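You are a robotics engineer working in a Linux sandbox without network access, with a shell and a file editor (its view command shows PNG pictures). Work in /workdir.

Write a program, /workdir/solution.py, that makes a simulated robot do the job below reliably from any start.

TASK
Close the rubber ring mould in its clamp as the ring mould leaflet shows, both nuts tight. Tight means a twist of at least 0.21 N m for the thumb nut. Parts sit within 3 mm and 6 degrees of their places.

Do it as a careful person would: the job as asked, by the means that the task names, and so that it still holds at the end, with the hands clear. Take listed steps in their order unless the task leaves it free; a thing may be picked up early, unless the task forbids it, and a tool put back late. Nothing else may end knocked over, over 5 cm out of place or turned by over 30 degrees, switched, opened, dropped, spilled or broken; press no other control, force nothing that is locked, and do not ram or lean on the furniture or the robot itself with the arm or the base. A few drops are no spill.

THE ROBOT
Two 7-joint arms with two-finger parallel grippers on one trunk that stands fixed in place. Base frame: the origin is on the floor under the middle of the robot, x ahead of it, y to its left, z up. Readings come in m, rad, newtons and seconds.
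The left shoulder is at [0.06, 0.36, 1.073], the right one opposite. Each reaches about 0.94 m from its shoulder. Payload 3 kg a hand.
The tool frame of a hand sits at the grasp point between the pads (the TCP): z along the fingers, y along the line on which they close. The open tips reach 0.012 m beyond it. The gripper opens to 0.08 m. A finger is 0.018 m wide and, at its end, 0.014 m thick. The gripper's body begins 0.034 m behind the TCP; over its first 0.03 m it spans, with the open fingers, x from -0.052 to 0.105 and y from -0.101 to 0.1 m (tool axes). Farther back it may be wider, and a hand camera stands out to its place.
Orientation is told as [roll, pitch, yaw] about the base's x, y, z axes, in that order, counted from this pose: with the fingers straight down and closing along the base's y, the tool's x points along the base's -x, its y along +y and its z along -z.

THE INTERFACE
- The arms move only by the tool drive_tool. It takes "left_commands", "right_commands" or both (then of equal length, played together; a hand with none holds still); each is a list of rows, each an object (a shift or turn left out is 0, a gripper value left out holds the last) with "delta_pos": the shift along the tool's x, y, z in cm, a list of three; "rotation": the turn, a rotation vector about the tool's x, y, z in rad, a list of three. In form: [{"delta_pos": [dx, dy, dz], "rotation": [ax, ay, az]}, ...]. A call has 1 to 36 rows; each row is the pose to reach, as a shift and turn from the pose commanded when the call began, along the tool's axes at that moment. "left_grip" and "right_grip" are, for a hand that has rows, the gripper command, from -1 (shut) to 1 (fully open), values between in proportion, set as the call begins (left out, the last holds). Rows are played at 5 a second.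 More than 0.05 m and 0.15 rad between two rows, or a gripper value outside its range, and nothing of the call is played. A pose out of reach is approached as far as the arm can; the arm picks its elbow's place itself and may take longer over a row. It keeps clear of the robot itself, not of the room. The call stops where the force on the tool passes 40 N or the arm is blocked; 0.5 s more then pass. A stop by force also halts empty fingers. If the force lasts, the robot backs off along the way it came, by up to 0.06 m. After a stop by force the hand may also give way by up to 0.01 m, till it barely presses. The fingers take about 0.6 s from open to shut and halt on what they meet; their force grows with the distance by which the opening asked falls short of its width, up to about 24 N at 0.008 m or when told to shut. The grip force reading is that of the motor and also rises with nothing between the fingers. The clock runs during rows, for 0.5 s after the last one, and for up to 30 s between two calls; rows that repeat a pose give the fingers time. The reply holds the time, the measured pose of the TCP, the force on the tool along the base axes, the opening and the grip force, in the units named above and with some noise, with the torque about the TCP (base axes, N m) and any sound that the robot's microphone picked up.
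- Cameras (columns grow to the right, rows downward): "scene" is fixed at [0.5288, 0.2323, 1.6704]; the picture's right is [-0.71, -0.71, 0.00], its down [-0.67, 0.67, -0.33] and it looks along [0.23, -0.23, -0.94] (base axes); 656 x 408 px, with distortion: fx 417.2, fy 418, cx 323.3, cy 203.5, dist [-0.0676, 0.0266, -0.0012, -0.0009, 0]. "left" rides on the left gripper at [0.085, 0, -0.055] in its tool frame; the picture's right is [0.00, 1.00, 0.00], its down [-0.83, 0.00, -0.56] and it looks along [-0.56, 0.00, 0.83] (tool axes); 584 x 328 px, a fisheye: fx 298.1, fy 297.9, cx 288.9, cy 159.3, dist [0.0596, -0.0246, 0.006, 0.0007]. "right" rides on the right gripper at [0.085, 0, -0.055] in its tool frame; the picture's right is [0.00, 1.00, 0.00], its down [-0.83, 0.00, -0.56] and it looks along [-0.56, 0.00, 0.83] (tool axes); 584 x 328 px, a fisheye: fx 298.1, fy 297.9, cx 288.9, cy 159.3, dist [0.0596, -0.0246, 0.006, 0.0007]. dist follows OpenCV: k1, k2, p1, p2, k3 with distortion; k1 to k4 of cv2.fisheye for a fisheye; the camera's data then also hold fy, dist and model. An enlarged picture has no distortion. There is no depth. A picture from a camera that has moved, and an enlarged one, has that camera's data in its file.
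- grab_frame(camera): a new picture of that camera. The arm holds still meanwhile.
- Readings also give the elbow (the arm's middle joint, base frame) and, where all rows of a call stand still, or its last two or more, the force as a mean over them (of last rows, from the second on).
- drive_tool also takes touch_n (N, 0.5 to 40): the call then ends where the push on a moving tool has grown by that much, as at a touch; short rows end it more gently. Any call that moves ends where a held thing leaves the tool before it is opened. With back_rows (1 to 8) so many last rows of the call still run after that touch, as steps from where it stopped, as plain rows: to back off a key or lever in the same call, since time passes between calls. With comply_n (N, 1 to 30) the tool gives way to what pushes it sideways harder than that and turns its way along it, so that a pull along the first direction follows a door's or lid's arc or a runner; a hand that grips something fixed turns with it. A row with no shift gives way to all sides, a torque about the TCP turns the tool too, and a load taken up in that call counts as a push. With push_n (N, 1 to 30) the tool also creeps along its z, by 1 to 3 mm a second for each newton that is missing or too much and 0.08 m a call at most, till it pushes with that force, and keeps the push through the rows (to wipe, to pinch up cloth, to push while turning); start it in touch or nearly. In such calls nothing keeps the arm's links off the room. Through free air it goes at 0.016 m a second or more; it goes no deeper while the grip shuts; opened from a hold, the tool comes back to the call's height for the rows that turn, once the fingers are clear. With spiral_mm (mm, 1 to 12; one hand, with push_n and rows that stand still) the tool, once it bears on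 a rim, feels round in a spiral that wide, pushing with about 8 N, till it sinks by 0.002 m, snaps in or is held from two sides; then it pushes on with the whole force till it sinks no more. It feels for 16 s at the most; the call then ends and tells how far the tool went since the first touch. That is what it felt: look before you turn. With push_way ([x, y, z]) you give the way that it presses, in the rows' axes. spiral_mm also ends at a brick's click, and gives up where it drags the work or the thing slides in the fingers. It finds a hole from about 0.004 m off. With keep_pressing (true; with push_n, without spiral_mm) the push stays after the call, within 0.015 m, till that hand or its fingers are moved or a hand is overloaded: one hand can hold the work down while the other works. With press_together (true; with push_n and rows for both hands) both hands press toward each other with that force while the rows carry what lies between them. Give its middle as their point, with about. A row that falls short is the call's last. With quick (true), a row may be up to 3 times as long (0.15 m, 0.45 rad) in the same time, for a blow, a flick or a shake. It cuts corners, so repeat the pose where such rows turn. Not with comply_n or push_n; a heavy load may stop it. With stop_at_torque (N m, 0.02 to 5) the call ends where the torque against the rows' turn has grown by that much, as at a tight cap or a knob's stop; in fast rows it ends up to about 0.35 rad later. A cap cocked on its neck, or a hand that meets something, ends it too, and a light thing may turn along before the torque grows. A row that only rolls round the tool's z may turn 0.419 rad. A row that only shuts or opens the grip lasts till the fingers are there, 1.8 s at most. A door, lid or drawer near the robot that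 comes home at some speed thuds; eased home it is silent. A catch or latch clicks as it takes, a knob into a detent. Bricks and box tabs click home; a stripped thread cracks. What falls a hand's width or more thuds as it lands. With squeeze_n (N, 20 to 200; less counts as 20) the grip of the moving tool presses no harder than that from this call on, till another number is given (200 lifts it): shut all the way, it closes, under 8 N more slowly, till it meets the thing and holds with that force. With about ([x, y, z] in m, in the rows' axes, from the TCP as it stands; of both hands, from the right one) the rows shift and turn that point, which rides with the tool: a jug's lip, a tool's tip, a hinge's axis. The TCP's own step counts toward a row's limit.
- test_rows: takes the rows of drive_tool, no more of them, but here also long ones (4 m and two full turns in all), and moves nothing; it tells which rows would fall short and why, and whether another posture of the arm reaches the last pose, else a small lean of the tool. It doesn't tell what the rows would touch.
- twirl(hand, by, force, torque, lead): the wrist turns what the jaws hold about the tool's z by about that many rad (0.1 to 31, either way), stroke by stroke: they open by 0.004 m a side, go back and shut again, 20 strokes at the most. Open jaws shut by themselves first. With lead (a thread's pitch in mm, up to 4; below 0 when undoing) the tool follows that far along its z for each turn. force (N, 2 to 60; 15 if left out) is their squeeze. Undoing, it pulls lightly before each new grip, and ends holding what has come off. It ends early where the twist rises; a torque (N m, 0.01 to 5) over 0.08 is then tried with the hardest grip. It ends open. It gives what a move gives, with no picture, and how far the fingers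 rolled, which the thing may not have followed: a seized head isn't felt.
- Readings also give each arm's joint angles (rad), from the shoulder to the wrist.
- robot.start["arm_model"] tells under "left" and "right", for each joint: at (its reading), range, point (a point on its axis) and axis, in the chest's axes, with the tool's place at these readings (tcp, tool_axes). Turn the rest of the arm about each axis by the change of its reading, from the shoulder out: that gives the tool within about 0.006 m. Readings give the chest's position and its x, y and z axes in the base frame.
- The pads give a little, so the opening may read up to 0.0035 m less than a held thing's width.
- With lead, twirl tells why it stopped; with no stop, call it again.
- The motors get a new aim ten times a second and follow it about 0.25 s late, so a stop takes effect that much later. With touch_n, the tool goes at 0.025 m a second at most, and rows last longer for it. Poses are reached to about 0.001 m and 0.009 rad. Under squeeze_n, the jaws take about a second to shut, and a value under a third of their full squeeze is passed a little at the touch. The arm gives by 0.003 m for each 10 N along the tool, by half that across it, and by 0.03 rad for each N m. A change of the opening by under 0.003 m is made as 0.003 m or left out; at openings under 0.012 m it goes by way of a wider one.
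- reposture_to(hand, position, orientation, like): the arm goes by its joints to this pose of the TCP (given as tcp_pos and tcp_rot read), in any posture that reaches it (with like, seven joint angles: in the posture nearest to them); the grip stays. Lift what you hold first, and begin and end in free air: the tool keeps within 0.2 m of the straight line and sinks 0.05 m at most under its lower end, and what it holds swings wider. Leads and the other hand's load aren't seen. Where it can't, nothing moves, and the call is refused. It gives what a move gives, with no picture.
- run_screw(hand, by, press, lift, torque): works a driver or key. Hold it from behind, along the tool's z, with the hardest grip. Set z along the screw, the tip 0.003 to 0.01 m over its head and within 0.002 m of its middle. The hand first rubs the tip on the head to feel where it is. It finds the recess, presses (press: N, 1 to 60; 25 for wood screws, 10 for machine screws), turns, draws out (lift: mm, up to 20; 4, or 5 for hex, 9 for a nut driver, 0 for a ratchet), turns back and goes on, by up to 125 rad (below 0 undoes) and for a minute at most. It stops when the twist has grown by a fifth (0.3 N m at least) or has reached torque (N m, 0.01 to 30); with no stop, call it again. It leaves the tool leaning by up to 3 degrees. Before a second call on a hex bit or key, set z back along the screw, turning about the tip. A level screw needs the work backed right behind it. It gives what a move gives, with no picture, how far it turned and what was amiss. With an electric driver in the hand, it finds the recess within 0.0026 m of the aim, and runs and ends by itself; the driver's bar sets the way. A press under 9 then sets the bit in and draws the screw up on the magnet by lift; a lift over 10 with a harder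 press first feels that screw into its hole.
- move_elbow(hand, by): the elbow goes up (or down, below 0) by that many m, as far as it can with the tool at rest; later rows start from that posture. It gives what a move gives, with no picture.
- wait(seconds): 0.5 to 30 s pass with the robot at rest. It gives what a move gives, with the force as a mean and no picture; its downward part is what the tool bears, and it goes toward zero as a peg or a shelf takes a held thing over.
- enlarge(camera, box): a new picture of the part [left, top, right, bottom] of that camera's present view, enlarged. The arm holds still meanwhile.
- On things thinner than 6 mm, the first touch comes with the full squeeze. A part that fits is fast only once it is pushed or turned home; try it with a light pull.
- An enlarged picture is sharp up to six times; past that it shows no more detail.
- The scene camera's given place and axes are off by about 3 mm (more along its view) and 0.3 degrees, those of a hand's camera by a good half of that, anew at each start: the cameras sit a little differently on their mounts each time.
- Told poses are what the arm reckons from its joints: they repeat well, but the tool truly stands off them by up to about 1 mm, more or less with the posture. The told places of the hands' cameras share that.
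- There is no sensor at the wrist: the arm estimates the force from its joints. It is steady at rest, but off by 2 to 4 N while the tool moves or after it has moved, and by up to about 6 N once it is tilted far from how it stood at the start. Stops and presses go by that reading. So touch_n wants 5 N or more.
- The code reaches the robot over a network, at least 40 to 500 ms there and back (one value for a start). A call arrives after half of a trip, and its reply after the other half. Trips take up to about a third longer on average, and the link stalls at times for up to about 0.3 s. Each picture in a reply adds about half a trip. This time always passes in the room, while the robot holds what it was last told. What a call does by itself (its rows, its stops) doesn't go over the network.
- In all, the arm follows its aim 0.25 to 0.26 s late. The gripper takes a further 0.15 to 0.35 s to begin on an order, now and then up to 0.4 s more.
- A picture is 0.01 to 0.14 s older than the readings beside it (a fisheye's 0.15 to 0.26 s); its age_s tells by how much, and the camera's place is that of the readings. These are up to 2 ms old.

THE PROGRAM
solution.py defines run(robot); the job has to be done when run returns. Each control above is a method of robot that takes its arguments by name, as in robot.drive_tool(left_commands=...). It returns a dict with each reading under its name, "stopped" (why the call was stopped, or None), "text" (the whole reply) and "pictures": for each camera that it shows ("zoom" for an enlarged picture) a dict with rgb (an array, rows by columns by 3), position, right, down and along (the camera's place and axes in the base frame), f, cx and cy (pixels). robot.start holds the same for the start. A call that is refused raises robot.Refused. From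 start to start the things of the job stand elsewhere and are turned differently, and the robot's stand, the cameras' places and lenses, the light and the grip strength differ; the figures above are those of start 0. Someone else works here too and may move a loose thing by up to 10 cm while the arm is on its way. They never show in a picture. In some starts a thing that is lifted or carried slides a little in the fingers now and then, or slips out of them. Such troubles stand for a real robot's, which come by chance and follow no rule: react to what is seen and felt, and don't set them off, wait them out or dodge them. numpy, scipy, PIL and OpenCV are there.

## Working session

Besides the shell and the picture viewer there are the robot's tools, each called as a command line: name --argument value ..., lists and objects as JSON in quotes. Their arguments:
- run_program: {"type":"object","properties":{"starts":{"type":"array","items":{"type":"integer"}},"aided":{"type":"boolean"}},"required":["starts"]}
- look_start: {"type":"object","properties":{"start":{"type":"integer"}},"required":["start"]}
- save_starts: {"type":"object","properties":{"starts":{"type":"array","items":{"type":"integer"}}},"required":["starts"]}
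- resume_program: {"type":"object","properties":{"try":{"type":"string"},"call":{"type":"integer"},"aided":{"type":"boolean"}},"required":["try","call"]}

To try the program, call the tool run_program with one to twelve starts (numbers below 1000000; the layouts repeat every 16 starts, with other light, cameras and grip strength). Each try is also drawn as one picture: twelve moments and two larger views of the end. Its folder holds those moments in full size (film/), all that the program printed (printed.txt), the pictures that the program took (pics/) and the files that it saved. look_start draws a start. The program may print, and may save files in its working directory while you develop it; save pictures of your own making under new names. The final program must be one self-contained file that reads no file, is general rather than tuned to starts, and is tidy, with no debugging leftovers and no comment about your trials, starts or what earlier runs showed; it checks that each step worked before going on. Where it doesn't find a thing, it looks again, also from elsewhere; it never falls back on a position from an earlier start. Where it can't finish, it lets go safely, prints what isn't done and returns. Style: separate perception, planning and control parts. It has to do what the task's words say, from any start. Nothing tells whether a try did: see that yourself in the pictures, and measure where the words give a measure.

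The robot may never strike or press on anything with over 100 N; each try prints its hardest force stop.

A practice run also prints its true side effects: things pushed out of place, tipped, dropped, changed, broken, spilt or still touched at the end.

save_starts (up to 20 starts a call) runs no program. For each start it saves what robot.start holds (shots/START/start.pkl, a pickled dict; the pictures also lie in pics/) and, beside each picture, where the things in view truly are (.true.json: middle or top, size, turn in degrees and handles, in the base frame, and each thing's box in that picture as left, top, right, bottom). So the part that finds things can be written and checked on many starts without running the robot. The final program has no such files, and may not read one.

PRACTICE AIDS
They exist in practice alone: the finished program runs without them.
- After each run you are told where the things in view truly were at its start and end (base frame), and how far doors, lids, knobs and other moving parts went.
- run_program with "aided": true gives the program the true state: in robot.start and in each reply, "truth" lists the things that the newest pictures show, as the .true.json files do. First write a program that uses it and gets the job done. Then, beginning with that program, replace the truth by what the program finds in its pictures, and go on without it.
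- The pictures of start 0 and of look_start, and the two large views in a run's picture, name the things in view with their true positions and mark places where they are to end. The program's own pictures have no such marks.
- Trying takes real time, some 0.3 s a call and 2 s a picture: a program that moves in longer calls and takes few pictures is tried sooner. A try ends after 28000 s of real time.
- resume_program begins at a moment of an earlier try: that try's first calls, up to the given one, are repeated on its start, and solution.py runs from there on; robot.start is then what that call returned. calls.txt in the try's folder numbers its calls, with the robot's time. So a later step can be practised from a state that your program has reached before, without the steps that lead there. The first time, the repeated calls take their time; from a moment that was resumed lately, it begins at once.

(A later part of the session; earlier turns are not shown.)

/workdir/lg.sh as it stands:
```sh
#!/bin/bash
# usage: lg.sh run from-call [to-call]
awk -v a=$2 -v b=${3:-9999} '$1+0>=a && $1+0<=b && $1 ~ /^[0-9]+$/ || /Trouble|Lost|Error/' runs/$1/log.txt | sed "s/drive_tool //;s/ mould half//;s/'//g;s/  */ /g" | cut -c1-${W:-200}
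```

```bash
cd /workdir; cat src/60_job.py
```

```text
class Job:
    """Carries the steps out, looking before and checking after each."""

    TROUBLES_ALLOWED, MOVES_ALLOWED = 14, 24
    STAND_OFF, SAFE_HEIGHT = 5 * MM, STUD_TOP + 15 * MM
    SEATED, NUT_PLAY = 2.2 * MM, 0.7 * MM
    RUNNING_TORQUE, SNUG_TORQUE, LEAST_TORQUE, FULL_TORQUE = 0.08, 0.2, 0.3, 0.42
    REST_POSTURE = (-0.41, -0.5, 0.0, 2.5, 0.0, 1.1, -0.41)
    SIDE_STEPS = ((0, 0), (0.9, 0), (-0.9, 0), (0, 1.3), (0, -1.3), (1.8, 0), (-1.8, 0))

    def __init__(self, robot):
        self.robot = robot
        self.hands = {side: Hand(robot, side) for side in ("right", "left")}
        self.scene = Scene()
        self.planner = Planner(self.scene, {side: hand.reach for side, hand in self.hands.items()})
        self.working_side = None
        self.calibrated = self.label_known = self.nuts_tight = False

    def terrain(self):
        return Terrain(self.scene)

    def park(self, hand):
        shoulder = hand.reach.shoulder
        rest = make_pose(shoulder + (0.32, 0.14 * np.sign(shoulder[1]), 0.0), FINGERS_DOWN)
        if not hand.is_at(rest, 0.02):
            try:
                self.fly(hand, rest)
            finally:
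                if hand.pose[2, 3] > rest[2, 3] - 0.08:
                    hand.straighten(self.REST_POSTURE)

    def fly(self, hand, goal):
        if self.scene.clutter is None:
            hand.follow(hand.reach.path(hand.pose, goal, 0.042), grip=1.0)
        else:
            hand.travel(goal, self.terrain(), FULL_OPENING)

    def take_hand(self, side):
        for other in self.hands.values():
            if other.side != side:
                self.park(other)
        self.working_side = side
        return self.hands[side]

    # ---- looking ----

    def survey(self):
        """Look the table over with both hands, and again from elsewhere if something is not found."""
        views = []
        for hand in self.hands.values():
            if self.working_side:
                self.park(hand)
        for round_number in range(len(Viewpoints.SURVEY_ROUNDS)):
            for side in self.hands:
                hand = self.take_hand(side)
                for tool in hand.viewpoints.survey(round_number, hand.reach.shoulder[2] + 0.097):
                    self.fly(hand, tool)
                    views.append(hand.look())
            missing = self.scene.survey(views)
            if not missing:
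                return
        if self.scene.clamp in missing:
            raise Lost("the clamp was not found")

    def touch_table(self):
        """Feel how high the table is."""
        side, tool = self.planner.bare_spot()
        hand = self.take_hand(side)
        hand.travel(raised(tool, 24 * MM), self.terrain(), 0.02)
        touched = hand.feel_down(48 * MM)
        self.scene.set_table(hand.pose[2, 3] - FINGER_TIP)
        hand.rise(HOVER)
        if not touched:
            raise Lost("the table is not as high as it looked")

    def calibrate(self, hand):
        """Find how the camera sits on the hand from views all round one part."""
        scene, terrain = self.scene, self.terrain()
        rounds = {thing: hand.viewpoints.all_round(thing.position, terrain) for thing in (scene.pink, scene.yellow, scene.plate)
                  if thing in scene.loose and thing.stands}
        thing = max(rounds, key=lambda thing: len(rounds[thing]) + 2 * min(hand.reach.slack(thing.pose @ grip_pose(PINK, 0)), 0.15), default=None)
        if thing is None or len(rounds[thing]) < 3:
            return
        self.take_hand(hand.side)
        hand.mount_error, views = np.eye(4), []
        for tool in rounds[thing]:
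            self.fly(hand, tool)
            views.append(hand.look(corners_of((thing.shape.solids, thing.pose))))
        others = scene.bodies_near(thing.position, [thing])
        resting = flat_pose(*thing.position[:2], scene.table, yaw_of(thing.pose))
        fits = [fit_mount(views, thing.shape, resting @ flat_pose(yaw=turn), others) for turn in look_alike_turns(thing.shape)]
        error, pose, support = max(fits, key=lambda fit: fit[2])
        if support < CLEAR_SUPPORT or np.linalg.norm(error[:3, 3]) > 7 * MM:
            raise Lost(f"the views of the {thing.name} do not agree")
        hand.mount_error = error
        thing.pose = flat_pose(*pose[:2, 3], scene.table, yaw_of(pose))

    def calibrate_cameras(self):
        self.touch_table()
        for hand in sorted(self.hands.values(), key=lambda hand: hand.side != self.working_side):
            self.calibrate(hand)
        self.calibrated = True

    def bring_camera(self, target, normal=None):
        """Take the better placed camera to look at the target from the side of the normal; returns its hand, or None."""
        terrain = self.terrain()
        tools = {side: tool for side, hand in self.hands.items() if (tool := hand.viewpoints.facing(target, normal, terrain)) is not None}
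        if not tools:
            return None
        side = max(tools, key=lambda side: self.hands[side].reach.slack(tools[side]) + 0.05 * (side == self.working_side))
        hand = self.take_hand(side)
        self.fly(hand, tools[side])
        return hand

    def look_at_stack(self, hand):
        view = hand.look(corners_of(*[(thing.shape.solids, thing.pose) for thing in self.scene.stack]))
        if not self.scene.update_stack(view):
            raise Lost("the clamp is not where it was")
        return view

    def look_for_brass(self, spot, suspect):
        """Look closely at a spot of the table; returns whether a brass part was found there."""
        hand = self.bring_camera(spot)
        surroundings = corners_of(([block(0.11, 0.11, 0.0, BUSH.height)], flat_pose(*spot[:2], self.scene.table)))
        return hand is not None and self.scene.identify(hand.look(surroundings), spot, suspect)

    def look_for_missing(self):
        """Look closely where a part that the survey did not find may be: in its place, or toppled on the table."""
        scene = self.scene
        thing, place = next((step for step in assembly_steps(scene) if step[0] not in scene.mounted), (None, None))
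        if thing in scene.missing and self.label_known and (hand := self.bring_camera(place.pose[:3, 3])):
            if not scene.find_in_place(thing, place, self.look_at_stack(hand)):
                thing.pose = None
        for spot in scene.brass_spots:
            for suspect in [part for part in scene.missing if part.shape.is_round][:1]:
                self.look_for_brass(spot, suspect)

    def read_label(self):
        """Turn the clamp's frame so that the sprue comes to lie at the side with the label."""
        clamp, shares = self.scene.clamp, {}
        for side in (-1, 1):
            plain = any(share is not None and abs(share - 0.5) > 0.42 for share in shares.values())
            if not plain and (hand := self.bring_camera(transform(clamp.pose, (0, side * 0.03, 6 * MM)), side * clamp.pose[:3, 1])):
                shares[side] = self.scene.label_share(self.look_at_stack(hand), side)
        if all(share is None for share in shares.values()):
            raise Lost("neither long side of the clamp could be seen")
        front, back = (0.55 if shares.get(side) is None else shares[side] for side in (-1, 1))
        if back > front:
            clamp.pose = clamp.pose @ flat_pose(yaw=np.pi)
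        self.label_known = True

    def look_before_touching(self, hand, thing, tool, opening):
        """Hover over the tool pose and find the thing again; returns the tool pose to suit."""
        before, margin = thing.pose, 13 * MM if thing.shape.is_round else 4 * MM
        hand.travel(raised(tool, HOVER + (0.035 if thing is self.scene.clamp else 0.0)), self.terrain(), opening)
        if thing is self.scene.clamp:
            self.look_at_stack(hand)
        elif not self.scene.update_loose(thing, hand.look(corners_of((thing.shape.padded(margin), before)))):
            raise Lost(f"the {thing.name} is not where it was")
        if thing.pose is None or not is_near(thing.pose, before, 10 * MM, 0.3):
            raise Outdated(f"the {thing.name} lies otherwise than was planned for")
        return thing.pose @ inverse(before) @ tool

    # ---- handling ----

    def come_down(self, hand, thing, tool):
        """Lower the fingers beside the thing, feeling for anything in the way."""
        above_tips = thing.shape.height - (TIP_HEIGHTS[thing.shape] if thing.stands else 0.0)
        hand.settle(raised(tool, max(above_tips, 6 * MM) + self.STAND_OFF))
        if hand.feel_down(hand.pose[2, 3] - tool[2, 3]) and hand.pose[2, 3] - tool[2, 3] > 2 * MM:
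            raise Lost(f"the fingers came down on something at the {thing.name}")

    def drag(self, drag):
        hand, thing = self.take_hand(drag.side), drag.thing
        self.come_down(hand, thing, self.look_before_touching(hand, thing, drag.start, drag.opening))
        stroke = drag.shift + FINGER_GAP * unit(drag.shift)
        hand.follow(hand.reach.path(hand.pose, shifted(hand.pose, stroke), 6 * MM))
        hand.follow([shifted(hand.pose, -FINGER_GAP * unit(drag.shift))])
        hand.rise(HOVER)
        thing.pose = shifted(thing.pose, drag.shift)

    def pick(self, hand, move):
        thing = move.thing
        self.come_down(hand, thing, self.look_before_touching(hand, thing, thing.pose @ move.grip, opening_for(thing.shape)))
        load_pose = inverse(move.grip)
        load_pose[[0, 2], 3] = (inverse(hand.pose) @ thing.pose)[[0, 2], 3]
        hand.grip(thing.shape, load_pose)
        self.scene.held = thing
        hand.rise(15 * MM)

    def over(self, hand, place, height):
        """The tool's pose at which its load is so high above the place."""
        return raised(place.pose, height) @ inverse(hand.load_pose)

    def measure_load(self, hand, place):
        """Measure in one picture how the load sits in the fingers and where its place is."""
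        solids = hand.load.padded(4 * MM)
        view = hand.look(corners_of((solids, hand.pose @ hand.load_pose), (solids, place.pose)))
        if not hand.refit_load(view, self.scene.bodies_near(place.pose[:3, 3])):
            raise Trouble(f"the {hand.load.name} has shifted in the fingers")
        if place.host and self.scene.mounted:
            self.scene.update_stack(view, IN_STACK, 2 * MM)

    def line_up(self, hand, place):
        """Bring the load above where it enters its place, with a look at the clamp on the way."""
        if place.host:
            terrain = self.terrain()
            hand.travel(hand.viewpoints.of_stack(self.scene, self.over(hand, place, 0.0), terrain, hand.skin, hand.blockers), terrain)
            self.look_at_stack(hand)
        hand.travel(self.over(hand, place, place.entry + 15 * MM), self.terrain())
        if place.host or not hand.load.is_round:
            self.measure_load(hand, place)

    def gap_left(self, hand, place):
        return hand.pose[2, 3] - self.over(hand, place, 0.0)[2, 3]

    def pressed_home(self, hand, place, force, **options):
        hand.press(force, **options)
        self.measure_load(hand, place)
        return self.gap_left(hand, place) < self.SEATED

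    def push_home(self, hand, place):
        """Lower the load into its place; where it catches, feel round for the way in or try a little to the side."""
        for shift in self.SIDE_STEPS:
            aside = replace(place, offset=place.offset @ flat_pose(*np.multiply(shift, MM)))
            hand.settle(self.over(hand, aside, place.entry + 3 * MM))
            hand.feel_down(self.gap_left(hand, place) + 4 * MM)
            if place.host is None or self.pressed_home(hand, place, 12.0):
                return
            if not hand.load.soft and self.pressed_home(hand, place, 14.0, spiral_mm=3):
                return
            if self.gap_left(hand, place) < place.entry - 1.2 * MM and self.pressed_home(hand, place, 24.0, wiggle=hand.load.soft):
                return
            hand.rise(place.entry + 8 * MM - self.gap_left(hand, place))
        raise Trouble(f"the {hand.load.name} does not go home")

    def let_go(self, hand, thing, pose):
        hand.open_to(opening_for(thing.shape))
        self.scene.put(thing, pose)
        self.scene.held = None
        hand.rise(HOVER)

    def carry_out(self, move):
        hand, thing, place = self.take_hand(move.side), move.thing, move.place
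        self.pick(hand, move)
        self.line_up(hand, place)
        self.push_home(hand, place)
        self.let_go(hand, thing, place.pose)
        if place.host:
            self.check_in_place(hand, thing, place)
        elif thing.shape.is_round and not self.look_for_brass(thing.position, thing):
            raise Lost(f"the {thing.name} is not where it was put down")

    def check_in_place(self, hand, thing, place):
        """Make sure that a part has stayed in its place, if need be from a second viewpoint."""
        if not self.scene.find_in_place(thing, place, self.look_at_stack(hand)):
            hand = self.bring_camera(place.pose[:3, 3]) or hand
            if not self.scene.find_in_place(thing, place, self.look_at_stack(hand)):
                raise Lost(f"the {thing.name} has not stayed in its place")

    # ---- the nuts ----

    def look_at_nut(self, nut):
        """Hover over a nut on its stud and measure it; returns the hand that is to turn it."""
        side, tool = self.planner.nut_grip(nut, self.working_side)
        hand = self.take_hand(side)
        hand.travel(raised(tool, HOVER), self.terrain(), NUT.width + 4 * FINGER_GAP)
        if not self.scene.update_nut(nut, self.look_at_stack(hand)):
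            self.scene.mounted.remove(nut)
            raise Lost("a nut is not on its stud")
        return hand

    def turn_nut(self, hand, nut, travel, torque):
        """Turn the nut down by the travel at the most; returns whether the twist rose to the torque."""
        yaw = yaw_of(nut.pose) + np.pi / 12
        yaw += np.round(wrapped(yaw_of(hand.pose @ make_pose(axes=FINGERS_DOWN)) - yaw) / NUT.period) * NUT.period
        self.come_down(hand, nut, flat_pose(*nut.position) @ grip_pose(NUT, yaw))
        height = hand.pose[2, 3]
        rose = hand.twirl(2 * np.pi * travel / THREAD_PITCH, torque)
        nut.pose = raised(nut.pose, min(max(hand.pose[2, 3] - height, -self.scene.play_under(nut)), 0.0))
        hand.rise(HOVER)
        return rose

    def run_down(self, nut):
        """Run the nut down to just above the plate, which it would tip if it bore on it alone; returns the hand over it."""
        for _ in range(4):
            hand = self.look_at_nut(nut)
            if self.scene.play_under(nut) < 2 * self.NUT_PLAY:
                return hand
            self.turn_nut(hand, nut, self.scene.play_under(nut) - self.NUT_PLAY, self.RUNNING_TORQUE)
        raise Trouble("a nut does not run down")

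    def tighten(self, nut, torque):
        """Turn the nut until its twist reaches the torque or, where the fingers slip first, one that is still ample."""
        for asked in (torque, *[self.LEAST_TORQUE] * 3):
            hand = self.look_at_nut(nut)
            if self.turn_nut(hand, nut, max(self.scene.play_under(nut), 0.0) + self.NUT_PLAY, min(asked, torque)):
                return
        raise Trouble("a nut does not come tight")

    def fasten(self):
        """Run both nuts down, then tighten them by turns so that the plate stays level."""
        first, second = self.scene.nuts
        self.run_down(second)
        hand = self.run_down(first)
        self.turn_nut(hand, first, self.scene.play_under(first) + 0.2 * MM, self.RUNNING_TORQUE)
        self.tighten(second, self.SNUG_TORQUE)
        for nut in (first, second, first):
            self.tighten(nut, self.FULL_TORQUE)
        self.look_at_nut(first)
        if max(map(self.scene.play_under, self.scene.nuts)) > self.NUT_PLAY:
            raise Trouble("a nut has jammed above the plate")
        self.nuts_tight = True

    # ---- the whole job ----

    def put_back(self, hand):
        """Take the load back to where it was picked up, high enough to pass over anything."""
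        thing = self.scene.held
        above = self.over(hand, Place(thing.pose), self.SAFE_HEIGHT)
        hand.rise(max(above[2, 3] - hand.pose[2, 3], 1 * MM))
        hand.travel(above, self.terrain())
        hand.feel_down(self.SAFE_HEIGHT + 4 * MM)

    def get_clear(self, put_back=True):
        """Put down what is held, and lift the open hands above all things."""
        for hand in self.hands.values():
            if hand.load and put_back:
                self.put_back(hand)
            below = 0.0 if self.scene.table is None else self.scene.table + self.SAFE_HEIGHT + FINGER_TIP - hand.pose[2, 3]
            if below > 0:
                hand.open_to(min(hand.opening + 2 * FINGER_GAP, FULL_OPENING))
                hand.rise(below + 5 * MM)
        self.scene.held = None

    def make_move(self, move):
        tools = move.tools
        try:
            (self.drag if isinstance(move, Drag) else self.carry_out)(move)
        except Outdated as change:
            print(f"Planning anew: {change}.")
        except Trouble:
            self.planner.note_failure(move.side, tools)
            raise

    def assemble(self):
        for _ in range(self.MOVES_ALLOWED):
            if all(nut in self.scene.mounted for nut in self.scene.nuts) and not self.nuts_tight:
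                self.fasten()
            if not self.left_to_do():
                return
            move = self.planner.clamp_move()
            if move is None and not self.label_known:
                self.read_label()
            self.make_move(move or self.planner.next_move())

    def withdraw(self):
        """Leave the table with empty hands."""
        for _ in range(3):
            with self.surviving():
                self.get_clear()
                for hand in self.hands.values():
                    self.park(hand)
                return
        for hand in self.hands.values():
            if hand.load:
                with self.surviving():
                    hand.feel_down(hand.pose[2, 3] - self.scene.table)
                    self.get_clear(put_back=False)

    @contextmanager
    def surviving(self):
        try:
            yield
        except (Trouble, self.robot.Refused) as trouble:
            print(f"Set back: {trouble}.")

    def left_to_do(self):
        steps = [f"the {part.name} is not in its place" for part in self.scene.parts if part not in self.scene.mounted]
        return steps + ([] if self.nuts_tight else ["the nuts are not tight"])

    def run(self):
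        for _ in range(self.TROUBLES_ALLOWED):
            if self.left_to_do():
                with self.surviving():
                    self.get_clear()
                    self.survey()
                    if not self.calibrated:
                        self.calibrate_cameras()
                    self.look_for_missing()
                    self.assemble()
        self.withdraw()
        print(f"Not done: {'; '.join(self.left_to_do())}." if self.left_to_do() else "The mould is closed and both nuts are tight.")


def run(robot):
    Job(robot).run()
```

```bash
cd /workdir; cat src/50_hand.py src/45_arm.py src/48_views.py
```

```text
# ======================================================================================
# Control
# ======================================================================================

class Lost(Trouble):
    """Something is not where it was thought to be."""


class Outdated(Trouble):
    """A plan no longer suits what is seen."""


def camera_pose(picture):
    axes = Rotation.from_matrix(np.array([picture["right"], picture["down"], picture["along"]]).T).as_matrix()
    return make_pose(picture["position"], axes)


def grip_command(opening):
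    return 2 * opening / FULL_OPENING - 1


class Hand:
    """One arm with its gripper and its camera."""

    ROWS_PER_CALL, REST_ROWS = 34, 2
    TOUCH = 7.0

    def __init__(self, robot, side):
        self.robot, self.side, self.reading = robot, side, robot.start
        self.reach = Reach(robot.start["arm_model"][side], np.array(robot.start["chest position"]))
        self.lens = robot.start["pictures"][side]
        self.camera_on_tool = inverse(self.pose) @ camera_pose(self.lens)
        self.viewpoints = Viewpoints(self.reach, self.camera_on_tool)
        self.mount_error = np.eye(4)
        self.load, self.load_pose = None, None

    def read(self, name):
        return np.array(self.reading[f"{self.side}_{name}"])

    @property
    def pose(self):
        return make_pose(self.read("tcp_pos"), Rotation.from_euler("xyz", self.read("tcp_rot")).as_matrix() @ FINGERS_DOWN)

    @property
    def opening(self):
        return float(self.read("gripper_width"))

    @property
    def blockers(self):
        """The hand's solids and its load's, with their poses in the tool's frame."""
        return [(hand_solids(self.opening), np.eye(4))] + ([(self.load.solids, self.load_pose)] if self.load else [])

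    @property
    def skin(self):
        load = [transform(self.load_pose, solid.skin(8 * MM)) for solid in self.load.solids] if self.load else []
        return np.concatenate([hand_skin(round(self.opening, 3))] + load)

    def holds(self, shape):
        return -4.5 * MM < self.opening - shape.width < 2.5 * MM

    def play(self, poses, grip=None, **options):
        """One call through the poses, which count from the measured pose; returns why it was stopped, or None."""
        steps = [inverse(self.pose) @ pose for pose in poses]
        rows = [{"delta_pos": (100 * step[:3, 3]).tolist(), "rotation": rotation_vector(step).tolist()} for step in steps]
        if grip is not None:
            options[f"{self.side}_grip"] = grip
        self.reading = self.robot.drive_tool(**{f"{self.side}_commands": rows}, **options)
        if self.load and not self.holds(self.load):
            self.load = None
            raise Lost("the part slipped out of the fingers")
        return self.reading["stopped"]

    def follow(self, poses, grip=None):
        """Go through the poses in free air and come to rest on the last."""
        for first in range(0, len(poses), self.ROWS_PER_CALL):
            stretch = poses[first:first + self.ROWS_PER_CALL]
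            for _ in range(3):
                if self.play(stretch + [stretch[-1]] * self.REST_ROWS, grip):
                    raise Lost(f"the {self.side} hand met something on its way")
                if self.is_at(stretch[-1], 3 * MM):
                    break
                stretch = self.reach.path(self.pose, stretch[-1], 0.03)[:self.ROWS_PER_CALL]
            if not self.is_at(stretch[-1], 5 * MM):
                raise Trouble(f"the {self.side} arm fell short of a pose")

    def is_at(self, pose, tolerance):
        return is_near(self.pose, pose, tolerance, 11 * tolerance)

    def straighten(self, posture):
        """Bring the elbow back over the shoulder if it has wandered round."""
        if abs(self.read("joint angles")[2]) > 0.25:
            with suppress(self.robot.Refused):
                self.reading = self.robot.reposture_to(hand=self.side, position=self.read("tcp_pos").tolist(),
                                                       orientation=self.read("tcp_rot").tolist(), like=list(posture))

    def travel(self, goal, terrain, opening=None):
        skin = self.skin if opening is None else np.concatenate([self.skin, hand_skin(opening)])
        poses = route(self.reach, terrain, self.pose, goal, skin, 0.03 if self.load else 0.042)
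        self.follow(poses, None if opening is None else grip_command(opening))

    def rise(self, height):
        self.follow(self.reach.path(self.pose, raised(self.pose, height), 0.015))

    def settle(self, goal):
        """Go straight to a pose nearby and take out what error is left."""
        for _ in range(3):
            if self.is_at(goal, 0.6 * MM):
                return
            self.follow(self.reach.path(self.pose, goal, 0.015))

    def feel_down(self, depth):
        """Go down by the depth until something is touched; returns whether it was."""
        count = int(np.clip(np.ceil(depth / (3 * MM)), 1, self.ROWS_PER_CALL))
        return bool(self.play([raised(self.pose, -depth * (row + 1) / count) for row in range(count)], touch_n=self.TOUCH))

    def press(self, force, wiggle=False, **options):
        """Press straight down where the tool stands, if asked working it a little to and fro."""
        steps = np.diag([1 * MM, 1 * MM, 0, 0, 0, 0.025])[[5, 0, 1]] if wiggle else []
        poses = [nudged(self.pose, sign * step) for step in steps for sign in (1, 1, -1, -1)]
        self.play(poses + [self.pose] * 5, push_n=force, push_way=(-UP @ self.pose[:3, :3]).tolist(), **options)

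    def open_to(self, opening):
        """Open the fingers; a round load is first left to steady itself between them."""
        load, self.load = self.load, None
        if load and load.is_round:
            self.play([self.pose] * 12, grip_command(load.width + 2.2 * MM))
        self.play([self.pose], grip_command(opening))

    def grip(self, shape, load_pose):
        self.play([self.pose], -1.0)
        if not self.holds(shape):
            raise Lost(f"the fingers did not close on the {shape.name}")
        self.load, self.load_pose = shape.squeezed_to(self.opening), load_pose

    def twirl(self, angle, torque):
        """Turn a nut clockwise by the angle; returns whether the twist rose to the torque first."""
        while angle > 0.15:
            self.reading = self.robot.twirl(hand=self.side, by=min(angle, 31.0), torque=torque, lead=THREAD_PITCH / MM)
            reason = self.reading["stopped"]
            if reason and "twist" in reason:
                return True
            if reason or self.reading["fingers rolled"] < 0.1:
                raise Trouble(f"a nut could not be turned ({reason})")
            angle -= self.reading["fingers rolled"]
        return False

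    def look(self, points=None):
        """An undistorted picture that takes in the points, or as much as the lens does."""
        size = np.array(self.lens["rgb"].shape[1::-1])
        middle, half = size / 2, size[1] / 2
        if points is not None:
            local = transform(inverse(self.pose @ self.camera_on_tool), points)
            off_axis = np.arctan2(np.linalg.norm(local[:, :2], axis=1), local[:, 2])
            pixels = (self.lens["cx"], self.lens["cy"]) + self.lens["f"] * off_axis[:, None] * unit(local[:, :2])
            low, high = np.clip(pixels.min(0), 0, size), np.clip(pixels.max(0), 0, size)
            middle, half = (low + high) / 2, np.clip((high - low).max() / 2 + 14, size[0] / 12, half)
        corner = np.rint(np.clip(middle - half, 0, size - 2 * int(half))).astype(int)
        box = [*corner.tolist(), *(corner + 2 * int(half)).tolist()]
        picture = self.robot.enlarge(camera=self.side, box=box)["pictures"]["zoom"]
        return View(picture, camera_pose(picture) @ self.mount_error, [(solids, self.pose @ pose) for solids, pose in self.blockers])

    def refit_load(self, view, others):
        """Measure how the load sits in the fingers, unless it is hidden; returns False if it is not there."""
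        bare = copy.copy(view)
        bare.blockers = view.blockers[:1]
        if share_shown(bare, self.load, self.pose @ self.load_pose, others) < 0.12:
            return True
        pose, support = fit_held(bare, self.load, self.pose @ self.load_pose, self.pose[:3, :3], others)
        if support > FAIR_SUPPORT:
            self.load_pose = inverse(self.pose) @ pose
        return support > FAIR_SUPPORT


# ======================================================================================
# Planning
# ======================================================================================

class Reach:
    """What one arm can reach, and the paths of its tool."""

    STRETCH_MARGIN = 0.009
    ROLL_MARGIN = 0.25

    def __init__(self, model, chest):
        points = np.array(model["point"]) + chest
        axes = np.array(model["axis"])
        start = make_pose(np.array(model["tcp"]) + chest, np.array(model["tool_axes"]).T)
        wrist = transform(inverse(start), points[5])
        self.shoulder = points[0]
        self.stretch = np.linalg.norm(points[3] - points[0]) + np.linalg.norm(points[5] - points[3])
        self.wrist_back, self.wrist_aside = -wrist[2], np.hypot(*wrist[:2])
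        roll = heading_of(wrist)
        self.roll_range = np.sort(roll - np.sign(axes[6] @ start[:3, 2]) * (np.array(model["range"][6]) - model["at"][6]))

    def _forearm(self, pose):
        """Roughly the forearm's direction, with the elbow up."""
        return unit(unit(pose[:3, 3] - self.wrist_back * pose[:3, 2] - self.shoulder) - 0.25 * UP)

    def _outward(self, pose):
        """The direction from the wrist to the tool's axis."""
        forearm, along = self._forearm(pose), pose[:3, 2]
        return unit(forearm - (forearm @ along) * along)

    def bend(self, pose):
        """The angle by which the tool points more steeply down than the forearm."""
        forearm, along = self._forearm(pose), pose[:3, 2]
        return np.arccos(forearm @ along) * np.sign(forearm[2] - along[2] + 0.2)

    def slack(self, pose):
        """How much farther the arm could still stretch at this pose."""
        wrist = pose[:3, 3] - self.wrist_back * pose[:3, 2] - self.wrist_aside * self._outward(pose)
        return self.stretch - self.STRETCH_MARGIN - np.linalg.norm(wrist - self.shoulder)

    def roll(self, pose):
        """The last joint's turn at this pose, counted anticlockwise from above."""
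        outward = self._outward(pose) @ pose[:3, :3]
        middle = self.roll_range.mean()
        return middle + wrapped(heading_of(-outward) - middle)

    def roll_slack(self, pose):
        roll = self.roll(pose)
        return min(roll - self.roll_range[0], self.roll_range[1] - roll) - self.ROLL_MARGIN

    def allows(self, pose):
        return self.slack(pose) > 0 and self.roll_slack(pose) > 0

    def _swing_and_twist(self, pose):
        swing = swing_between(-UP, pose[:3, 2])
        twist = yaw_of(rotation(-swing) @ pose[:3, :3] @ FINGERS_DOWN)
        expected = heading_of(pose[:3, 3] - self.shoulder) + self.roll(pose)
        return np.append(swing, expected + wrapped(twist - expected))

    def path(self, start, end, step, turn_step=0.12):
        """Poses from start to end that ease in and out and roll the way that the wrist allows."""
        first, last = self._swing_and_twist(start), self._swing_and_twist(end)
        travel = end[:3, 3] - start[:3, 3]
        length = max(np.linalg.norm(travel) / step, np.linalg.norm(last - first) / turn_step)
        count = int(np.ceil(length)) + (2 if length > 2 else 0) or 1
        pace = np.minimum(1, np.minimum(np.arange(count) + 1, count - np.arange(count)) / 3) if length > 2 else np.ones(count)
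        pace = pace if pace.sum() >= length else np.insert(pace, count // 2, 1.0)
        poses = []
        for share in np.cumsum(pace) / pace.sum():
            turn = first + share * (last - first)
            poses.append(make_pose(start[:3, 3] + share * travel, rotation(turn[:3]) @ tool_axes(turn[3])))
        return poses


class Viewpoints:
    """Tool poses from which one hand's camera sees what is needed."""

    SURVEY_ROUNDS = ([(0.52, 0.16, 0.0, -0.48), (0.76, 0.16, 0.0, -0.30)],
                     [(0.86, 0.04, 0.0, -0.05), (0.60, 0.34, 0.0, -0.45), (0.60, -0.05, -0.5, -0.35)])

    def __init__(self, reach, camera_on_tool):
        self.reach, self.camera_on_tool = reach, camera_on_tool

    def aimed_at(self, target, distance, yaw, tilt=0.0):
        axes = tool_axes(yaw, tilt)
        return make_pose(target - axes @ transform(self.camera_on_tool, (0, 0, distance)), axes)

    def usable(self, tool, terrain, skin):
        return (self.reach.slack(tool) > 8 * MM and self.reach.roll_slack(tool) > 0
                and terrain.clearances(transform(tool, skin))[2] > 10 * MM)

    def survey(self, round_number, height):
        outward = np.sign(self.reach.shoulder[1])
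        tools = [self.aimed_at(np.array([x, outward * y, height - 0.43]), 0.44, outward * yaw, tilt)
                 for x, y, yaw, tilt in self.SURVEY_ROUNDS[round_number]]
        return [tool for tool in tools if self.reach.allows(tool)]

    def all_round(self, target, terrain):
        """Views of the target from all sides, in the order of the wrist's roll."""
        ahead = heading_of(target - self.reach.shoulder)
        rolls = np.linspace(self.reach.roll_range[0] + 0.55, self.reach.roll_range[1] - 0.55, 4)
        tools = [self.aimed_at(target, 0.19, ahead + roll) for roll in rolls]
        tools.insert(2, self.aimed_at(target, 0.24, ahead + rolls.mean(), -0.45))
        return [tool for tool in tools if self.usable(tool, terrain, hand_skin(FULL_OPENING))]

    def facing(self, target, normal, terrain):
        """A view down onto the target from the side of the normal, or from the arm's own side; None if there is none."""
        ahead = heading_of(target - self.reach.shoulder if normal is None else -normal)
        tools = (self.aimed_at(target, 0.21, ahead + turn, tilt) for turn in (0, 0.4, -0.4, 0.7, -0.7) for tilt in (0.1, -0.1))
        return next((tool for tool in tools if self.usable(tool, terrain, hand_skin(FULL_OPENING))), None)

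    def of_stack(self, scene, over, terrain, skin, blockers):
        """Near the tool pose over, the one that shows most of the stack past the hand and what it holds."""
        def worth(tool):
            view = View.imagined(tool @ self.camera_on_tool, [(solids, tool @ pose) for solids, pose in blockers])
            shown = len(visible_edges(view, shape, scene.clamp.pose, ()))
            return np.log(shown + 1) - 3 * np.linalg.norm(tool[:3, 3] - over[:3, 3])

        shape = scene.stack_shape()
        ahead, aside = (unit(over[:3, axis] * (1, 1, 0)) for axis in (0, 1))
        tools = [shifted(over, -back * ahead + side * aside + up * UP) for back in (0.0, 0.03, 0.06)
                 for side in (0.0, 0.06, -0.06, 0.11, -0.11) for up in (0.05, 0.08, 0.11)]
        return max((tool for tool in tools if self.usable(tool, terrain, skin)), key=worth, default=raised(over, 0.08))
```

```bash
cd /workdir; W=260 ./lg.sh 025_start55 150 180; grep -n -i "276\|hardest" runs/025_start55/printed.txt | head; ls runs/025_start55
```

```text
150 328 r n=8 {touch_n: 7.0} p=[673.3 22.4 803.8] F=[-0.1 -0.3 3. ] Mz=-0.21 w=47.3 j3=0.43 j7=0.56 ez=1.20 | stopped in row 4 (right hand): TOUCH
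151 329 r n=5 {push_n: 12.0} p=[673.5 22.7 803.5] F=[-1.5 -2.9 11.7] Mz=-0.17 w=47.3 j3=0.43 j7=0.56 ez=1.20 | 
152 329 fit pink v1 sup=0.91 d=[ 0.1 -0. -0.2] r=[ 0.1 0. -0. ] 
152 329 fit clamp v1 sup=0.79 d=[ 0.1 -0.3 -0.2] r=[-0. -0. -0.] 
152 329 fit clamp v1 sup=0.84 d=[-0.1 -0. -0. ] r=[ 0. 0. -0.] 
152 329 MEAS slid=[ 0.1 -0. -0.2] off=[ 0.9 0.8 13.8] r=[-0.4 0.2 0.1]
153 333 r n=17 {push_n: 24.0} p=[673.5 23. 788.4] F=[-5.3 -4.5 21.5] Mz=0.15 w=49.8 j3=0.41 j7=0.57 ez=1.20 | 
154 333 fit pink v1 sup=0.76 d=[-3. -0.5 2.8] r=[-0.5 1.6 0.3] 
154 333 fit pink v1 sup=0.24 d=[-3.8 -1.5 3.1] r=[-1.6 5.6 -0.2] 
154 333 fit pink v1 sup=0.31 d=[-2.6 -1.3 -3.9] r=[ 0.3 -1.2 0.5] 
154 333 fit pink v1 sup=0.77 d=[-3. -0.5 -0.2] r=[-0.5 1.6 0.3] 
154 333 fit pink v1 sup=0.30 d=[-2.6 -1.3 -0.9] r=[ 0.3 -1.2 0.5] 
154 333 fit pink v1 sup=0.30 d=[-2.6 -1.3 2.1] r=[ 0.3 -1.2 0.5] 
154 333 fit pink v1 sup=0.76 d=[-3. -0.5 2.8] r=[ 1.7 -6.7 0.3] 
154 333 fit pink v1 sup=0.21 d=[-3.8 -1.7 3.4] r=[ 0.9 -2.3 -1.1] 
154 333 fit pink v1 sup=0.23 d=[-4. -1.4 5.6] r=[ 0.5 -2. 0. ] 
154 333 fit pink v1 sup=0.27 d=[-3. -0.9 1.4] r=[ 0.9 -3.9 -0.3] 
154 333 fit pink v1 sup=0.23 d=[-3.8 -1.5 9. ] r=[ 0.6 -2.7 -0.1] 
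154 333 fit pink v1 sup=0.20 d=[-2.9 -1.4 0.8] r=[ 1.8 -6.9 0.4] 
154 333 fit pink v1 sup=0.19 d=[-0.8 -0.1 1.4] r=[ 0.1 -0.1 -0.1] 
154 333 fit pink v1 sup=0.29 d=[-4.9 -1.1 2.2] r=[-0.3 0.7 -0.1] 
154 333 fit pink v1 sup=0.31 d=[-1.8 -1.2 3.1] r=[ 0.3 -1.2 0.4] 
154 333 fit pink v1 sup=0.19 d=[-1.3 -0.4 0.1] r=[ 0.3 -0.8 0. ] 
154 333 fit pink v1 sup=0.21 d=[-1.3 -0.9 -0.4] r=[ 0.8 -3.3 0.4] 
154 333 fit pink v1 sup=0.30 d=[-2.6 -1.3 2.1] r=[-1.9 7.1 0.5] 
154 333 fit clamp v1 sup=0.84 d=[0.3 0.2 0.2] r=[-0. -0. 0.1] 
154 333 fit clamp v1 sup=0.85 d=[-0.3 -0.1 0. ] r=[-0. 0. -0.] 
154 333 MEAS slid=[-3. -0.5 2.8] off=[-2.3 0.7 1.2] r=[-0.3 1.3 0. ]
154 333 let_go 
155 336 r n=1 {right_grip: 0.45} p=[673.2 22.9 788. ] F=[0.1 0.6 1.3] Mz=-0.22 w=57.8 j3=0.41 j7=0.57 ez=1.20 | 
156 338 r n=8 {} p=[672.6 23.1 821.8] F=[0.3 0.5 0.7] Mz=-0.27 w=57.8 j3=0.43 j7=0.56 ez=1.21 | 
157 340 r n=3 {} p=[673.2 22.3 833.6] F=[-0.2 1.6 1.2] Mz=-0.17 w=57.8 j3=0.43 j7=0.56 ez=1.22 | 
158 340 fit clamp v1 sup=0.89 d=[ 0.1 0.3 -0. ] r=[ 0. -0. -0.] 
158 340 fit clamp v1 sup=0.89 d=[ 0.1 0. -0. ] r=[0. 0. 0.] 
158 340 fit pink v1 sup=0.99 d=[ 0.3 1. -0.1] r=[-0. 0. -0.3] 
158 340 fit pink v1 sup=0.99 d=[ 0.3 1. -2.6] r=[-0. 0. -0.3] 
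158 340 fit pink v1 sup=0.99 d=[ 0.3 1. -5.1] r=[-0. 0. -0.3] 
158 340 fit pink v1 sup=0.99 d=[ 0.3 1. -7.6] r=[-0. 0. -0.3] 
158 340 fit pink v1 sup=0.16 d=[ 1. -1.2 -1. ] r=[-0. 0. -0.3] 
158 340 fit pink v1 sup=0.09 d=[ 1.2 -0.4 -2.6] r=[ 0. 0. -3.5] 
158 340 fit pink v1 sup=0.12 d=[-0.1 0.1 2.2] r=[ 0. -0. -0.3] 
158 340 INPLACE pink True mounted=True [(np.float64(-0.1), 0.99), (np.float64(-0.1), 0.99), (np.float64(-0.1), 0.99), (np.float64(-0.1), 0.99)]
158 340 carry_out pressure plate left cost=0.1 host=clamp tilt=[0.0, 0.0]
159 345 r n=20 {right_grip: 1.0} p=[ 382.6 -501. 1072.9] F=[0.2 0.9 0.7] Mz=-0.26 w=79.6 j3=0.12 j7=-0.48 ez=1.38 | 
160 348 l n=16 {left_grip: 0.5} p=[472. 147.1 799.4] F=[0.1 1.8 0.3] Mz=0.20 w=60.0 j3=0.24 j7=-0.74 ez=1.35 | 
161 348 fit pressure plate v1 sup=0.99 d=[ 3.2 0.2 -0.4] r=[-0. -0. -0.] 
162 350 l n=7 {} p=[475.9 147.5 765.5] F=[-1.1 0.2 -1. ] Mz=0.25 w=60.0 j3=0.18 j7=-0.70 ez=1.32 | 
163 352 l n=4 {touch_n: 7.0} p=[475.2 147.3 754.5] F=[-1. 1.2 0.9] Mz=0.24 w=60.0 j3=0.16 j7=-0.69 ez=1.32 | 
164 354 l n=1 {left_grip: -1.0} p=[475.3 147.4 754.5] F=[-1.2 1.1 0.8] Mz=0.23 w=51.7 j3=0.16 j7=-0.69 ez=1.32 | 
165 355 l n=4 {} p=[475.5 147.7 769.9] F=[ 0.2 -0.1 -2.4] Mz=-0.07 w=51.7 j3=0.19 j7=-0.71 ez=1.33 | 
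165 355 line_up 
166 359 l n=17 {} p=[643.4 127.6 878.7] F=[ 0.5 -0.9 -1.2] Mz=0.07 w=51.7 j3=0.57 j7=-2.23 ez=1.30 | 
167 359 fit clamp v1 sup=0.88 d=[ 0.9 1.3 -0.6] r=[-0. -0. 0.5] 
167 359 fit clamp v1 sup=0.93 d=[ 0. -0.5 0.1] r=[ 0. 0. -0.1] 
167 359 fit pink v1 sup=0.96 d=[0.1 0.2 0.1] r=[-0. 0. -0.4] 
168 362 l n=8 {} p=[672.9 21.9 841.3] F=[-0.3 1.1 -1.3] Mz=0.09 w=51.7 j3=0.51 j7=-2.10 ez=1.23 | 
169 362 fit pressure plate v1 sup=0.94 d=[-0.3 -0.2 -0.3] r=[-0. 0.1 -0. ] 
169 362 fit clamp v1 sup=1.00 d=[-0.3 0.3 -0.3] r=[-0. 0. -0.1] 
169 362 MEAS slid=[-0.3 -0.2 -0.3] off=[-0.8 -0.9 42.9] r=[ 0.1 -0.1 -0.3]
169 362 push_home 
170 363 l n=3 {} p=[674.2 22.9 829.7] F=[-1. 0.3 -2. ] Mz=0.08 w=51.7 j3=0.50 j7=-2.09 ez=1.23 | 
171 366 l n=12 {touch_n: 7.0} p=[674.3 22.9 798.8] F=[ 1.2 0.2 -0.8] Mz=0.11 w=51.7 j3=0.48 j7=-2.08 ez=1.21 | stopped in row 12 (left hand): TOUCH
172 367 l n=5 {push_n: 12.0} p=[688.2 28.9 809. ] F=[-0.2 0.1 -0.3] Mz=-0.02 w=35.7 j3=0.47 j7=-2.09 ez=1.21 | stopped in row 2 (left hand): the force on the tool passed its limit at 276 N (the readings are from after the stop); the commanded pose is now the m
172 367 PRINT Set back: the part slipped out of the fingers.
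173 368 l n=1 {left_grip: 0.09} p=[687.5 28.2 808.7] F=[ 0.1 1.2 -0.8] Mz=0.04 w=43.5 j3=0.47 j7=-2.09 ez=1.21 | 
174 370 l n=7 {} p=[687.2 28.2 844.4] F=[ 0.3 -0.5 0. ] Mz=-0.21 w=43.5 j3=0.49 j7=-2.11 ez=1.23 | 
175 376 l n=29 {left_grip: 1.0} p=[ 379.1 500.3 1071.6] F=[-1.2 0.4 -1.7] Mz=-0.08 w=79.6 j3=0.17 j7=-0.52 ez=1.37 | 
176 380 r n=13 {right_grip: 1.0} p=[ 518.2 -159.1 1087.5] F=[1.9 0.3 0.4] Mz=-0.13 w=79.6 j3=0.62 j7=0.38 ez=1.37 | 
178 382 r n=9 {right_grip: 1.0} p=[ 695.2 -159.8 1082. ] F=[1.9 0.2 1.5] Mz=-0.25 w=79.6 j3=0.56 j7=0.43 ez=1.28 | 
180 386 r n=16 {right_grip: 1.0} p=[ 380.1 -499.7 1072. ] F=[1.1 0.1 1.2] Mz=-0.16 w=79.6 j3=0.15 j7=-0.50 ez=1.37 | 
calls.txt
film
film.png
fits.pkl
log.txt
pics
printed.txt
solution.py
states.z
```

```bash
cd /workdir; W=700 ./lg.sh 025_start55 171 172; sed -n 168,176p runs/025_start55/calls.txt | cut -c1-900; ls runs/025_start55/film runs/025_start55/pics | head -80; cat dev_hook.py
```

```text
171 366 l n=12 {touch_n: 7.0} p=[674.3 22.9 798.8] F=[ 1.2 0.2 -0.8] Mz=0.11 w=51.7 j3=0.48 j7=-2.08 ez=1.21 | stopped in row 12 (left hand): TOUCH
172 367 l n=5 {push_n: 12.0} p=[688.2 28.9 809. ] F=[-0.2 0.1 -0.3] Mz=-0.02 w=35.7 j3=0.47 j7=-2.09 ez=1.21 | stopped in row 2 (left hand): the force on the tool passed its limit at 276 N (the readings are from after the stop); the commanded pose is now the measured one
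172 367 PRINT Set back: the part slipped out of the fingers.
168 361.7 s drive_tool
169 361.7 s enlarge
170 363.0 s drive_tool
171 366.2 s drive_tool
172 367.1 s drive_tool
173 368.1 s drive_tool
174 370.1 s drive_tool
175 376.5 s drive_tool
176 379.7 s drive_tool
runs/025_start55/film:
00_0s.png
01_51s.png
02_81s.png
03_138s.png
04_184s.png
05_266s.png
06_333s.png
07_472s.png
08_603s.png
09_838s.png
10_991s.png
11_1125s.png

runs/025_start55/pics:
000_left.json
000_left.png
000_right.json
000_right.png
000_scene.json
000_scene.png
005_zoom.json
005_zoom.png
007_zoom.json
007_zoom.png
011_zoom.json
011_zoom.png
014_zoom.json
014_zoom.png
024_zoom.json
024_zoom.png
026_zoom.json
026_zoom.png
029_zoom.json
029_zoom.png
031_zoom.json
031_zoom.png
034_zoom.json
034_zoom.png
039_zoom.json
039_zoom.png
042_zoom.json
042_zoom.png
046_zoom.json
046_zoom.png
048_zoom.json
048_zoom.png
056_zoom.json
056_zoom.png
059_zoom.json
059_zoom.png
061_zoom.json
061_zoom.png
063_zoom.json
063_zoom.png
066_zoom.json
066_zoom.png
072_zoom.json
072_zoom.png
074_zoom.json
074_zoom.png
076_zoom.json
076_zoom.png
079_zoom.json
079_zoom.png
081_zoom.json
081_zoom.png
085_zoom.json
085_zoom.png
089_zoom.json
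089_zoom.png
096_zoom.json
096_zoom.png
098_zoom.json
098_zoom.png
102_zoom.json
102_zoom.png
107_zoom.json
107_zoom.png
111_zoom.json


# ---------------- dev ----------------
import pickle, traceback, time, json
np.set_printoptions(precision=1, suppress=True, linewidth=200)
TN={'yellow mould half':'yellow mould half','pink mould half':'pink mould half','pressure plate':'pressure plate','clamp':'mould clamp','slim core':'slim brass core','stout core':'stout brass core','sprue bush':'brass sprue bush','thumb nut':'thumb nut'}
class Spy:
    def __init__(s,robot):
        s.r=robot;s.start=robot.start;s.Refused=robot.Refused;s.n=0;s.truth=robot.start.get('truth');s.t=0;s.log=open('log.txt','w')
    def __getattr__(s,name):
        f=getattr(s.r,name)
        def call(**k):
            r=f(**k);s.n+=1
            if r.get('truth'): s.truth=r['truth']
            s.t=r.get('time',s.t)
            if name!='enlarge':
                side=k.get('hand') or ('left' if 'left_commands' in k else 'right')
                opt={a:(round(b,2) if isinstance(b,float) else b) for a,b in k.items() if 'commands' not in a and a!='push_way'}
                g=lambda n:np.array(r.get(f'{side}_{n}',0))
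                tail=' '.join(l for l in r['text'].split('\n') if not l.startswith(('left_','right_','chest','time','stops so far')) and 'joints allow' not in l)[:400].replace('the force on the tool changed by as much as was asked','TOUCH').split('; the commanded pose now')[0]
                s.say(f"  {name} {side[0]} n={len(k.get(side+'_commands',[]))} {opt} p={g('tcp_pos')*1e3} F={g('contact_force')} Mz={g('moment')[2] if g('moment').size>1 else 0:.2f} w={g('gripper_width')*1e3:.1f} j3={g('joint angles')[2]:.2f} j7={g('joint angles')[6]:.2f} ez={g('elbow')[2]:.2f} | {tail}")
            return r
        return call
    def say(s,x): s.log.write(f'{s.n:3d} {s.t:5.0f} {x}\n');s.log.flush()
def terr(spy,shape,pose):
    c=[t for t in (spy.truth or []) if t['name']==TN[shape.name]]
    if not c: return ''
    mid=transform(pose,UP*(0.036 if shape.name=='clamp' else shape.height/2))
    t=min(c,key=lambda t:np.linalg.norm(np.array(t['centre'])-mid))
    return f"err={(mid-t['centre'])*1e3} {np.degrees(wrapped(yaw_of(pose)-np.radians(t['yaw']),2*np.pi if shape.name=='clamp' else shape.period)) if shape.period else 0:.1f}"
VIEWS=[]
def install(spy):
    global fit_pose
    _fit=fit_pose
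    def fit(views,shape,pose,leeway,others=(),*a,**k):
        p,s=_fit(views,shape,pose,leeway,others,*a,**k)
        if not QUIET: 
            spy.say(f"    fit {shape.name} v{len(views)} sup={s:.2f} d={pose_difference(p,pose)[:3]*1e3} r={np.degrees(pose_difference(p,pose)[3:])} {terr(spy,shape,p)}")
            VIEWS.append((spy.n,views[-1],shape,pose,p,s,list(others)))
        return p,s
    fit_pose=fit
    def wrap(cls,name,quiet=False,show=lambda *a:''):
        f=getattr(cls,name)
        def g(self,*a,**k):
            if quiet: QUIET.append(1)
            else: spy.say(f'{name} {show(*a)}')
            try: r=f(self,*a,**k)
            finally:
                if quiet: QUIET.pop()
            if quiet: spy.say(f'{name} -> {[t.name for t in r] if isinstance(r,list) else r}')
            return r
        setattr(cls,name,g)
    wrap(Scene,'survey',True);wrap(Scene,'label_share',True);wrap(Job,'calibrate',True)
    _ml=Job.measure_load
    def ml(self,hand,place):
        b=hand.pose@hand.load_pose;_ml(self,hand,place);a=hand.pose@hand.load_pose
        spy.say(f'    MEAS slid={pose_difference(a,b)[:3]*1e3} off={pose_difference(a,place.pose)[:3]*1e3} r={np.degrees(pose_difference(a,place.pose)[3:])}')
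    Job.measure_load=ml
    _fp=Scene.find_in_place
    def fp(self,thing,place,view):
        k=len(VIEWS);r=_fp(self,thing,place,view)
        spy.say(f"    INPLACE {thing.name} {r} mounted={thing in self.mounted} {[(round((v[4][2,3]-place.pose[2,3])*1e3,1),round(v[5],2)) for v in VIEWS[k:k+4]]}");return r
    Scene.find_in_place=fp
    _id=Scene.identify
    def idf(self,view,spot,suspect):
        QUIET.append(1);r=_id(self,view,spot,suspect);QUIET.pop()
        spy.say(f"    IDENT {suspect.name} {r} {[(t.name,t.position*1e3,round(np.degrees(lean_of(t.pose))),terr(spy,t.shape,t.pose)) for t in self.loose if t.shape.is_round and t.pose is not None]}");return r
    Scene.identify=idf
    _st=Scene.set_table
    def st(self,z): spy.say(f'    TABLE {self.table*1e3:.1f} -> {z*1e3:.1f}');_st(self,z)
    Scene.set_table=st
    _fm=fit_mount
    def fm(*a):
        r=_fm(*a);spy.say(f'    MOUNT {r[0][:3,3]*1e3} {np.degrees(rotation_vector(r[0]))*10} z={r[1][2,3]*1e3:.1f} sup={r[2]:.2f}');return r
    globals()['fit_mount']=fm
    _un=Scene.update_nut
    def un(self,nut,view):
        QUIET.append(1);ok=_un(self,nut,view);QUIET.pop()
        p,s=fit_pose([view],NUT,nut.pose,ON_STUD,self.bodies_near(nut.position,[nut]))
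        spy.say(f"    NUT ok={ok} play={self.play_under(nut)*1e3:.2f} {[(t['name'][:5],t['foot_top_z'],t['tilt'],t['yaw']) for t in (spy.truth or []) if ('nut' in t['name'] or 'plate' in t['name']) and t['centre'][2]>.78]}")
        return ok
    Scene.update_nut=un
    wrap(Job,'carry_out',show=lambda m:f"{m.thing.name} {m.side} cost={m.cost:.1f} host={m.place.host and m.place.host.name} tilt={[round(np.pi-lean_of(t),2) for t in m.tools]}")
    for n in('drag','line_up','push_home','let_go','read_label','run_down','fasten','put_back','tighten','withdraw'):
        if hasattr(Job,n): wrap(Job,n,show=lambda *a:' '.join(str(x) for x in a if isinstance(x,Exception)))
QUIET=[]
def dump():
    out=[]
    for n,v,sh,p0,p,s,o in VIEWS:
        out.append(dict(n=n,jpg=cv2.imencode('.jpg',v.rgb,[1,92])[1],f=v.focal,c=v.centre,camera=v.camera,name=sh.name,p0=p0,p=p,s=s,
            px=v.project(transform(p,visible_edges(v,sh,p,o)[:,:3])).astype(np.float32)))
    pickle.dump(out,open('fits.pkl','wb'))
STATES={};RESUME=None
def things(job): return [job.scene.clamp]+job.scene.parts
def checkpoint(job,spy,start):
    sc=job.scene;T=things(job)
    STATES[spy.n]=dict(poses=[t.pose for t in T],mounted=[T.index(t) for t in sc.mounted],table=sc.table,clutter=sc.clutter.astype(np.float16),bare=np.packbits(sc.bare),
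        mounts={s:h.mount_error for s,h in job.hands.items()},flags={k:v for k,v in vars(job).items() if isinstance(v,(bool,str,int,float))},start=start)
def restore(job,st,spy):
    sc=job.scene;T=things(job)
    for t,p in zip(T,st['poses']): t.pose=p
    sc.mounted=[T[i] for i in st['mounted']];sc.table=st['table'];sc.clutter=st['clutter'].astype(np.float32)
    sc.bare=np.unpackbits(st['bare']).reshape(Grid.SHAPE)>0
    for s,h in job.hands.items(): h.mount_error=st['mounts'][s];h.reading=spy.r.start
    vars(job).update(st['flags']);job.calibrated=True
def run(robot):
    global print
    import zlib,base64
    spy=Spy(robot);install(spy)
    _print=print
    def print(*a):
        spy.say('PRINT '+' '.join(map(str,a)));_print(spy.n,*a)
    if RESUME:
        spy.n,st=pickle.loads(zlib.decompress(base64.b64decode(RESUME)));start=st['start']
        spy.start=dict(start,pictures={s:dict(p,rgb=np.zeros((328,584,3),np.uint8)) for s,p in start['pictures'].items()})
    else:
        start={k:v for k,v in robot.start.items() if k not in('truth','pictures')}
        start['pictures']={s:{k:v for k,v in robot.start['pictures'][s].items() if k!='rgb'} for s in('left','right')}
    job=Job(spy)
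    for name in('carry_out','fasten','drag','run_down','tighten'):
        def w(name=name,f=getattr(Job,name,None)):
            def g(self,*a,**k):
                checkpoint(self,spy,start);return f(self,*a,**k)
            return g
        if hasattr(Job,name): setattr(Job,name,w())
    try:
        if RESUME:
            restore(job,st,spy)
            _s=Job.survey;_g=Job.get_clear
            def skip(self): Job.survey=_s;Job.get_clear=_g
            Job.survey=skip;Job.get_clear=lambda self:None
        if 'experiment' in globals(): experiment(job,spy)
        else: job.run()
    except BaseException as e:
        spy.say(traceback.format_exc());print('EXC',repr(e))
        if job.scene.clutter is not None: checkpoint(job,spy,start)
    dump();open('states.z','wb').write(zlib.compress(pickle.dumps(STATES)))
```

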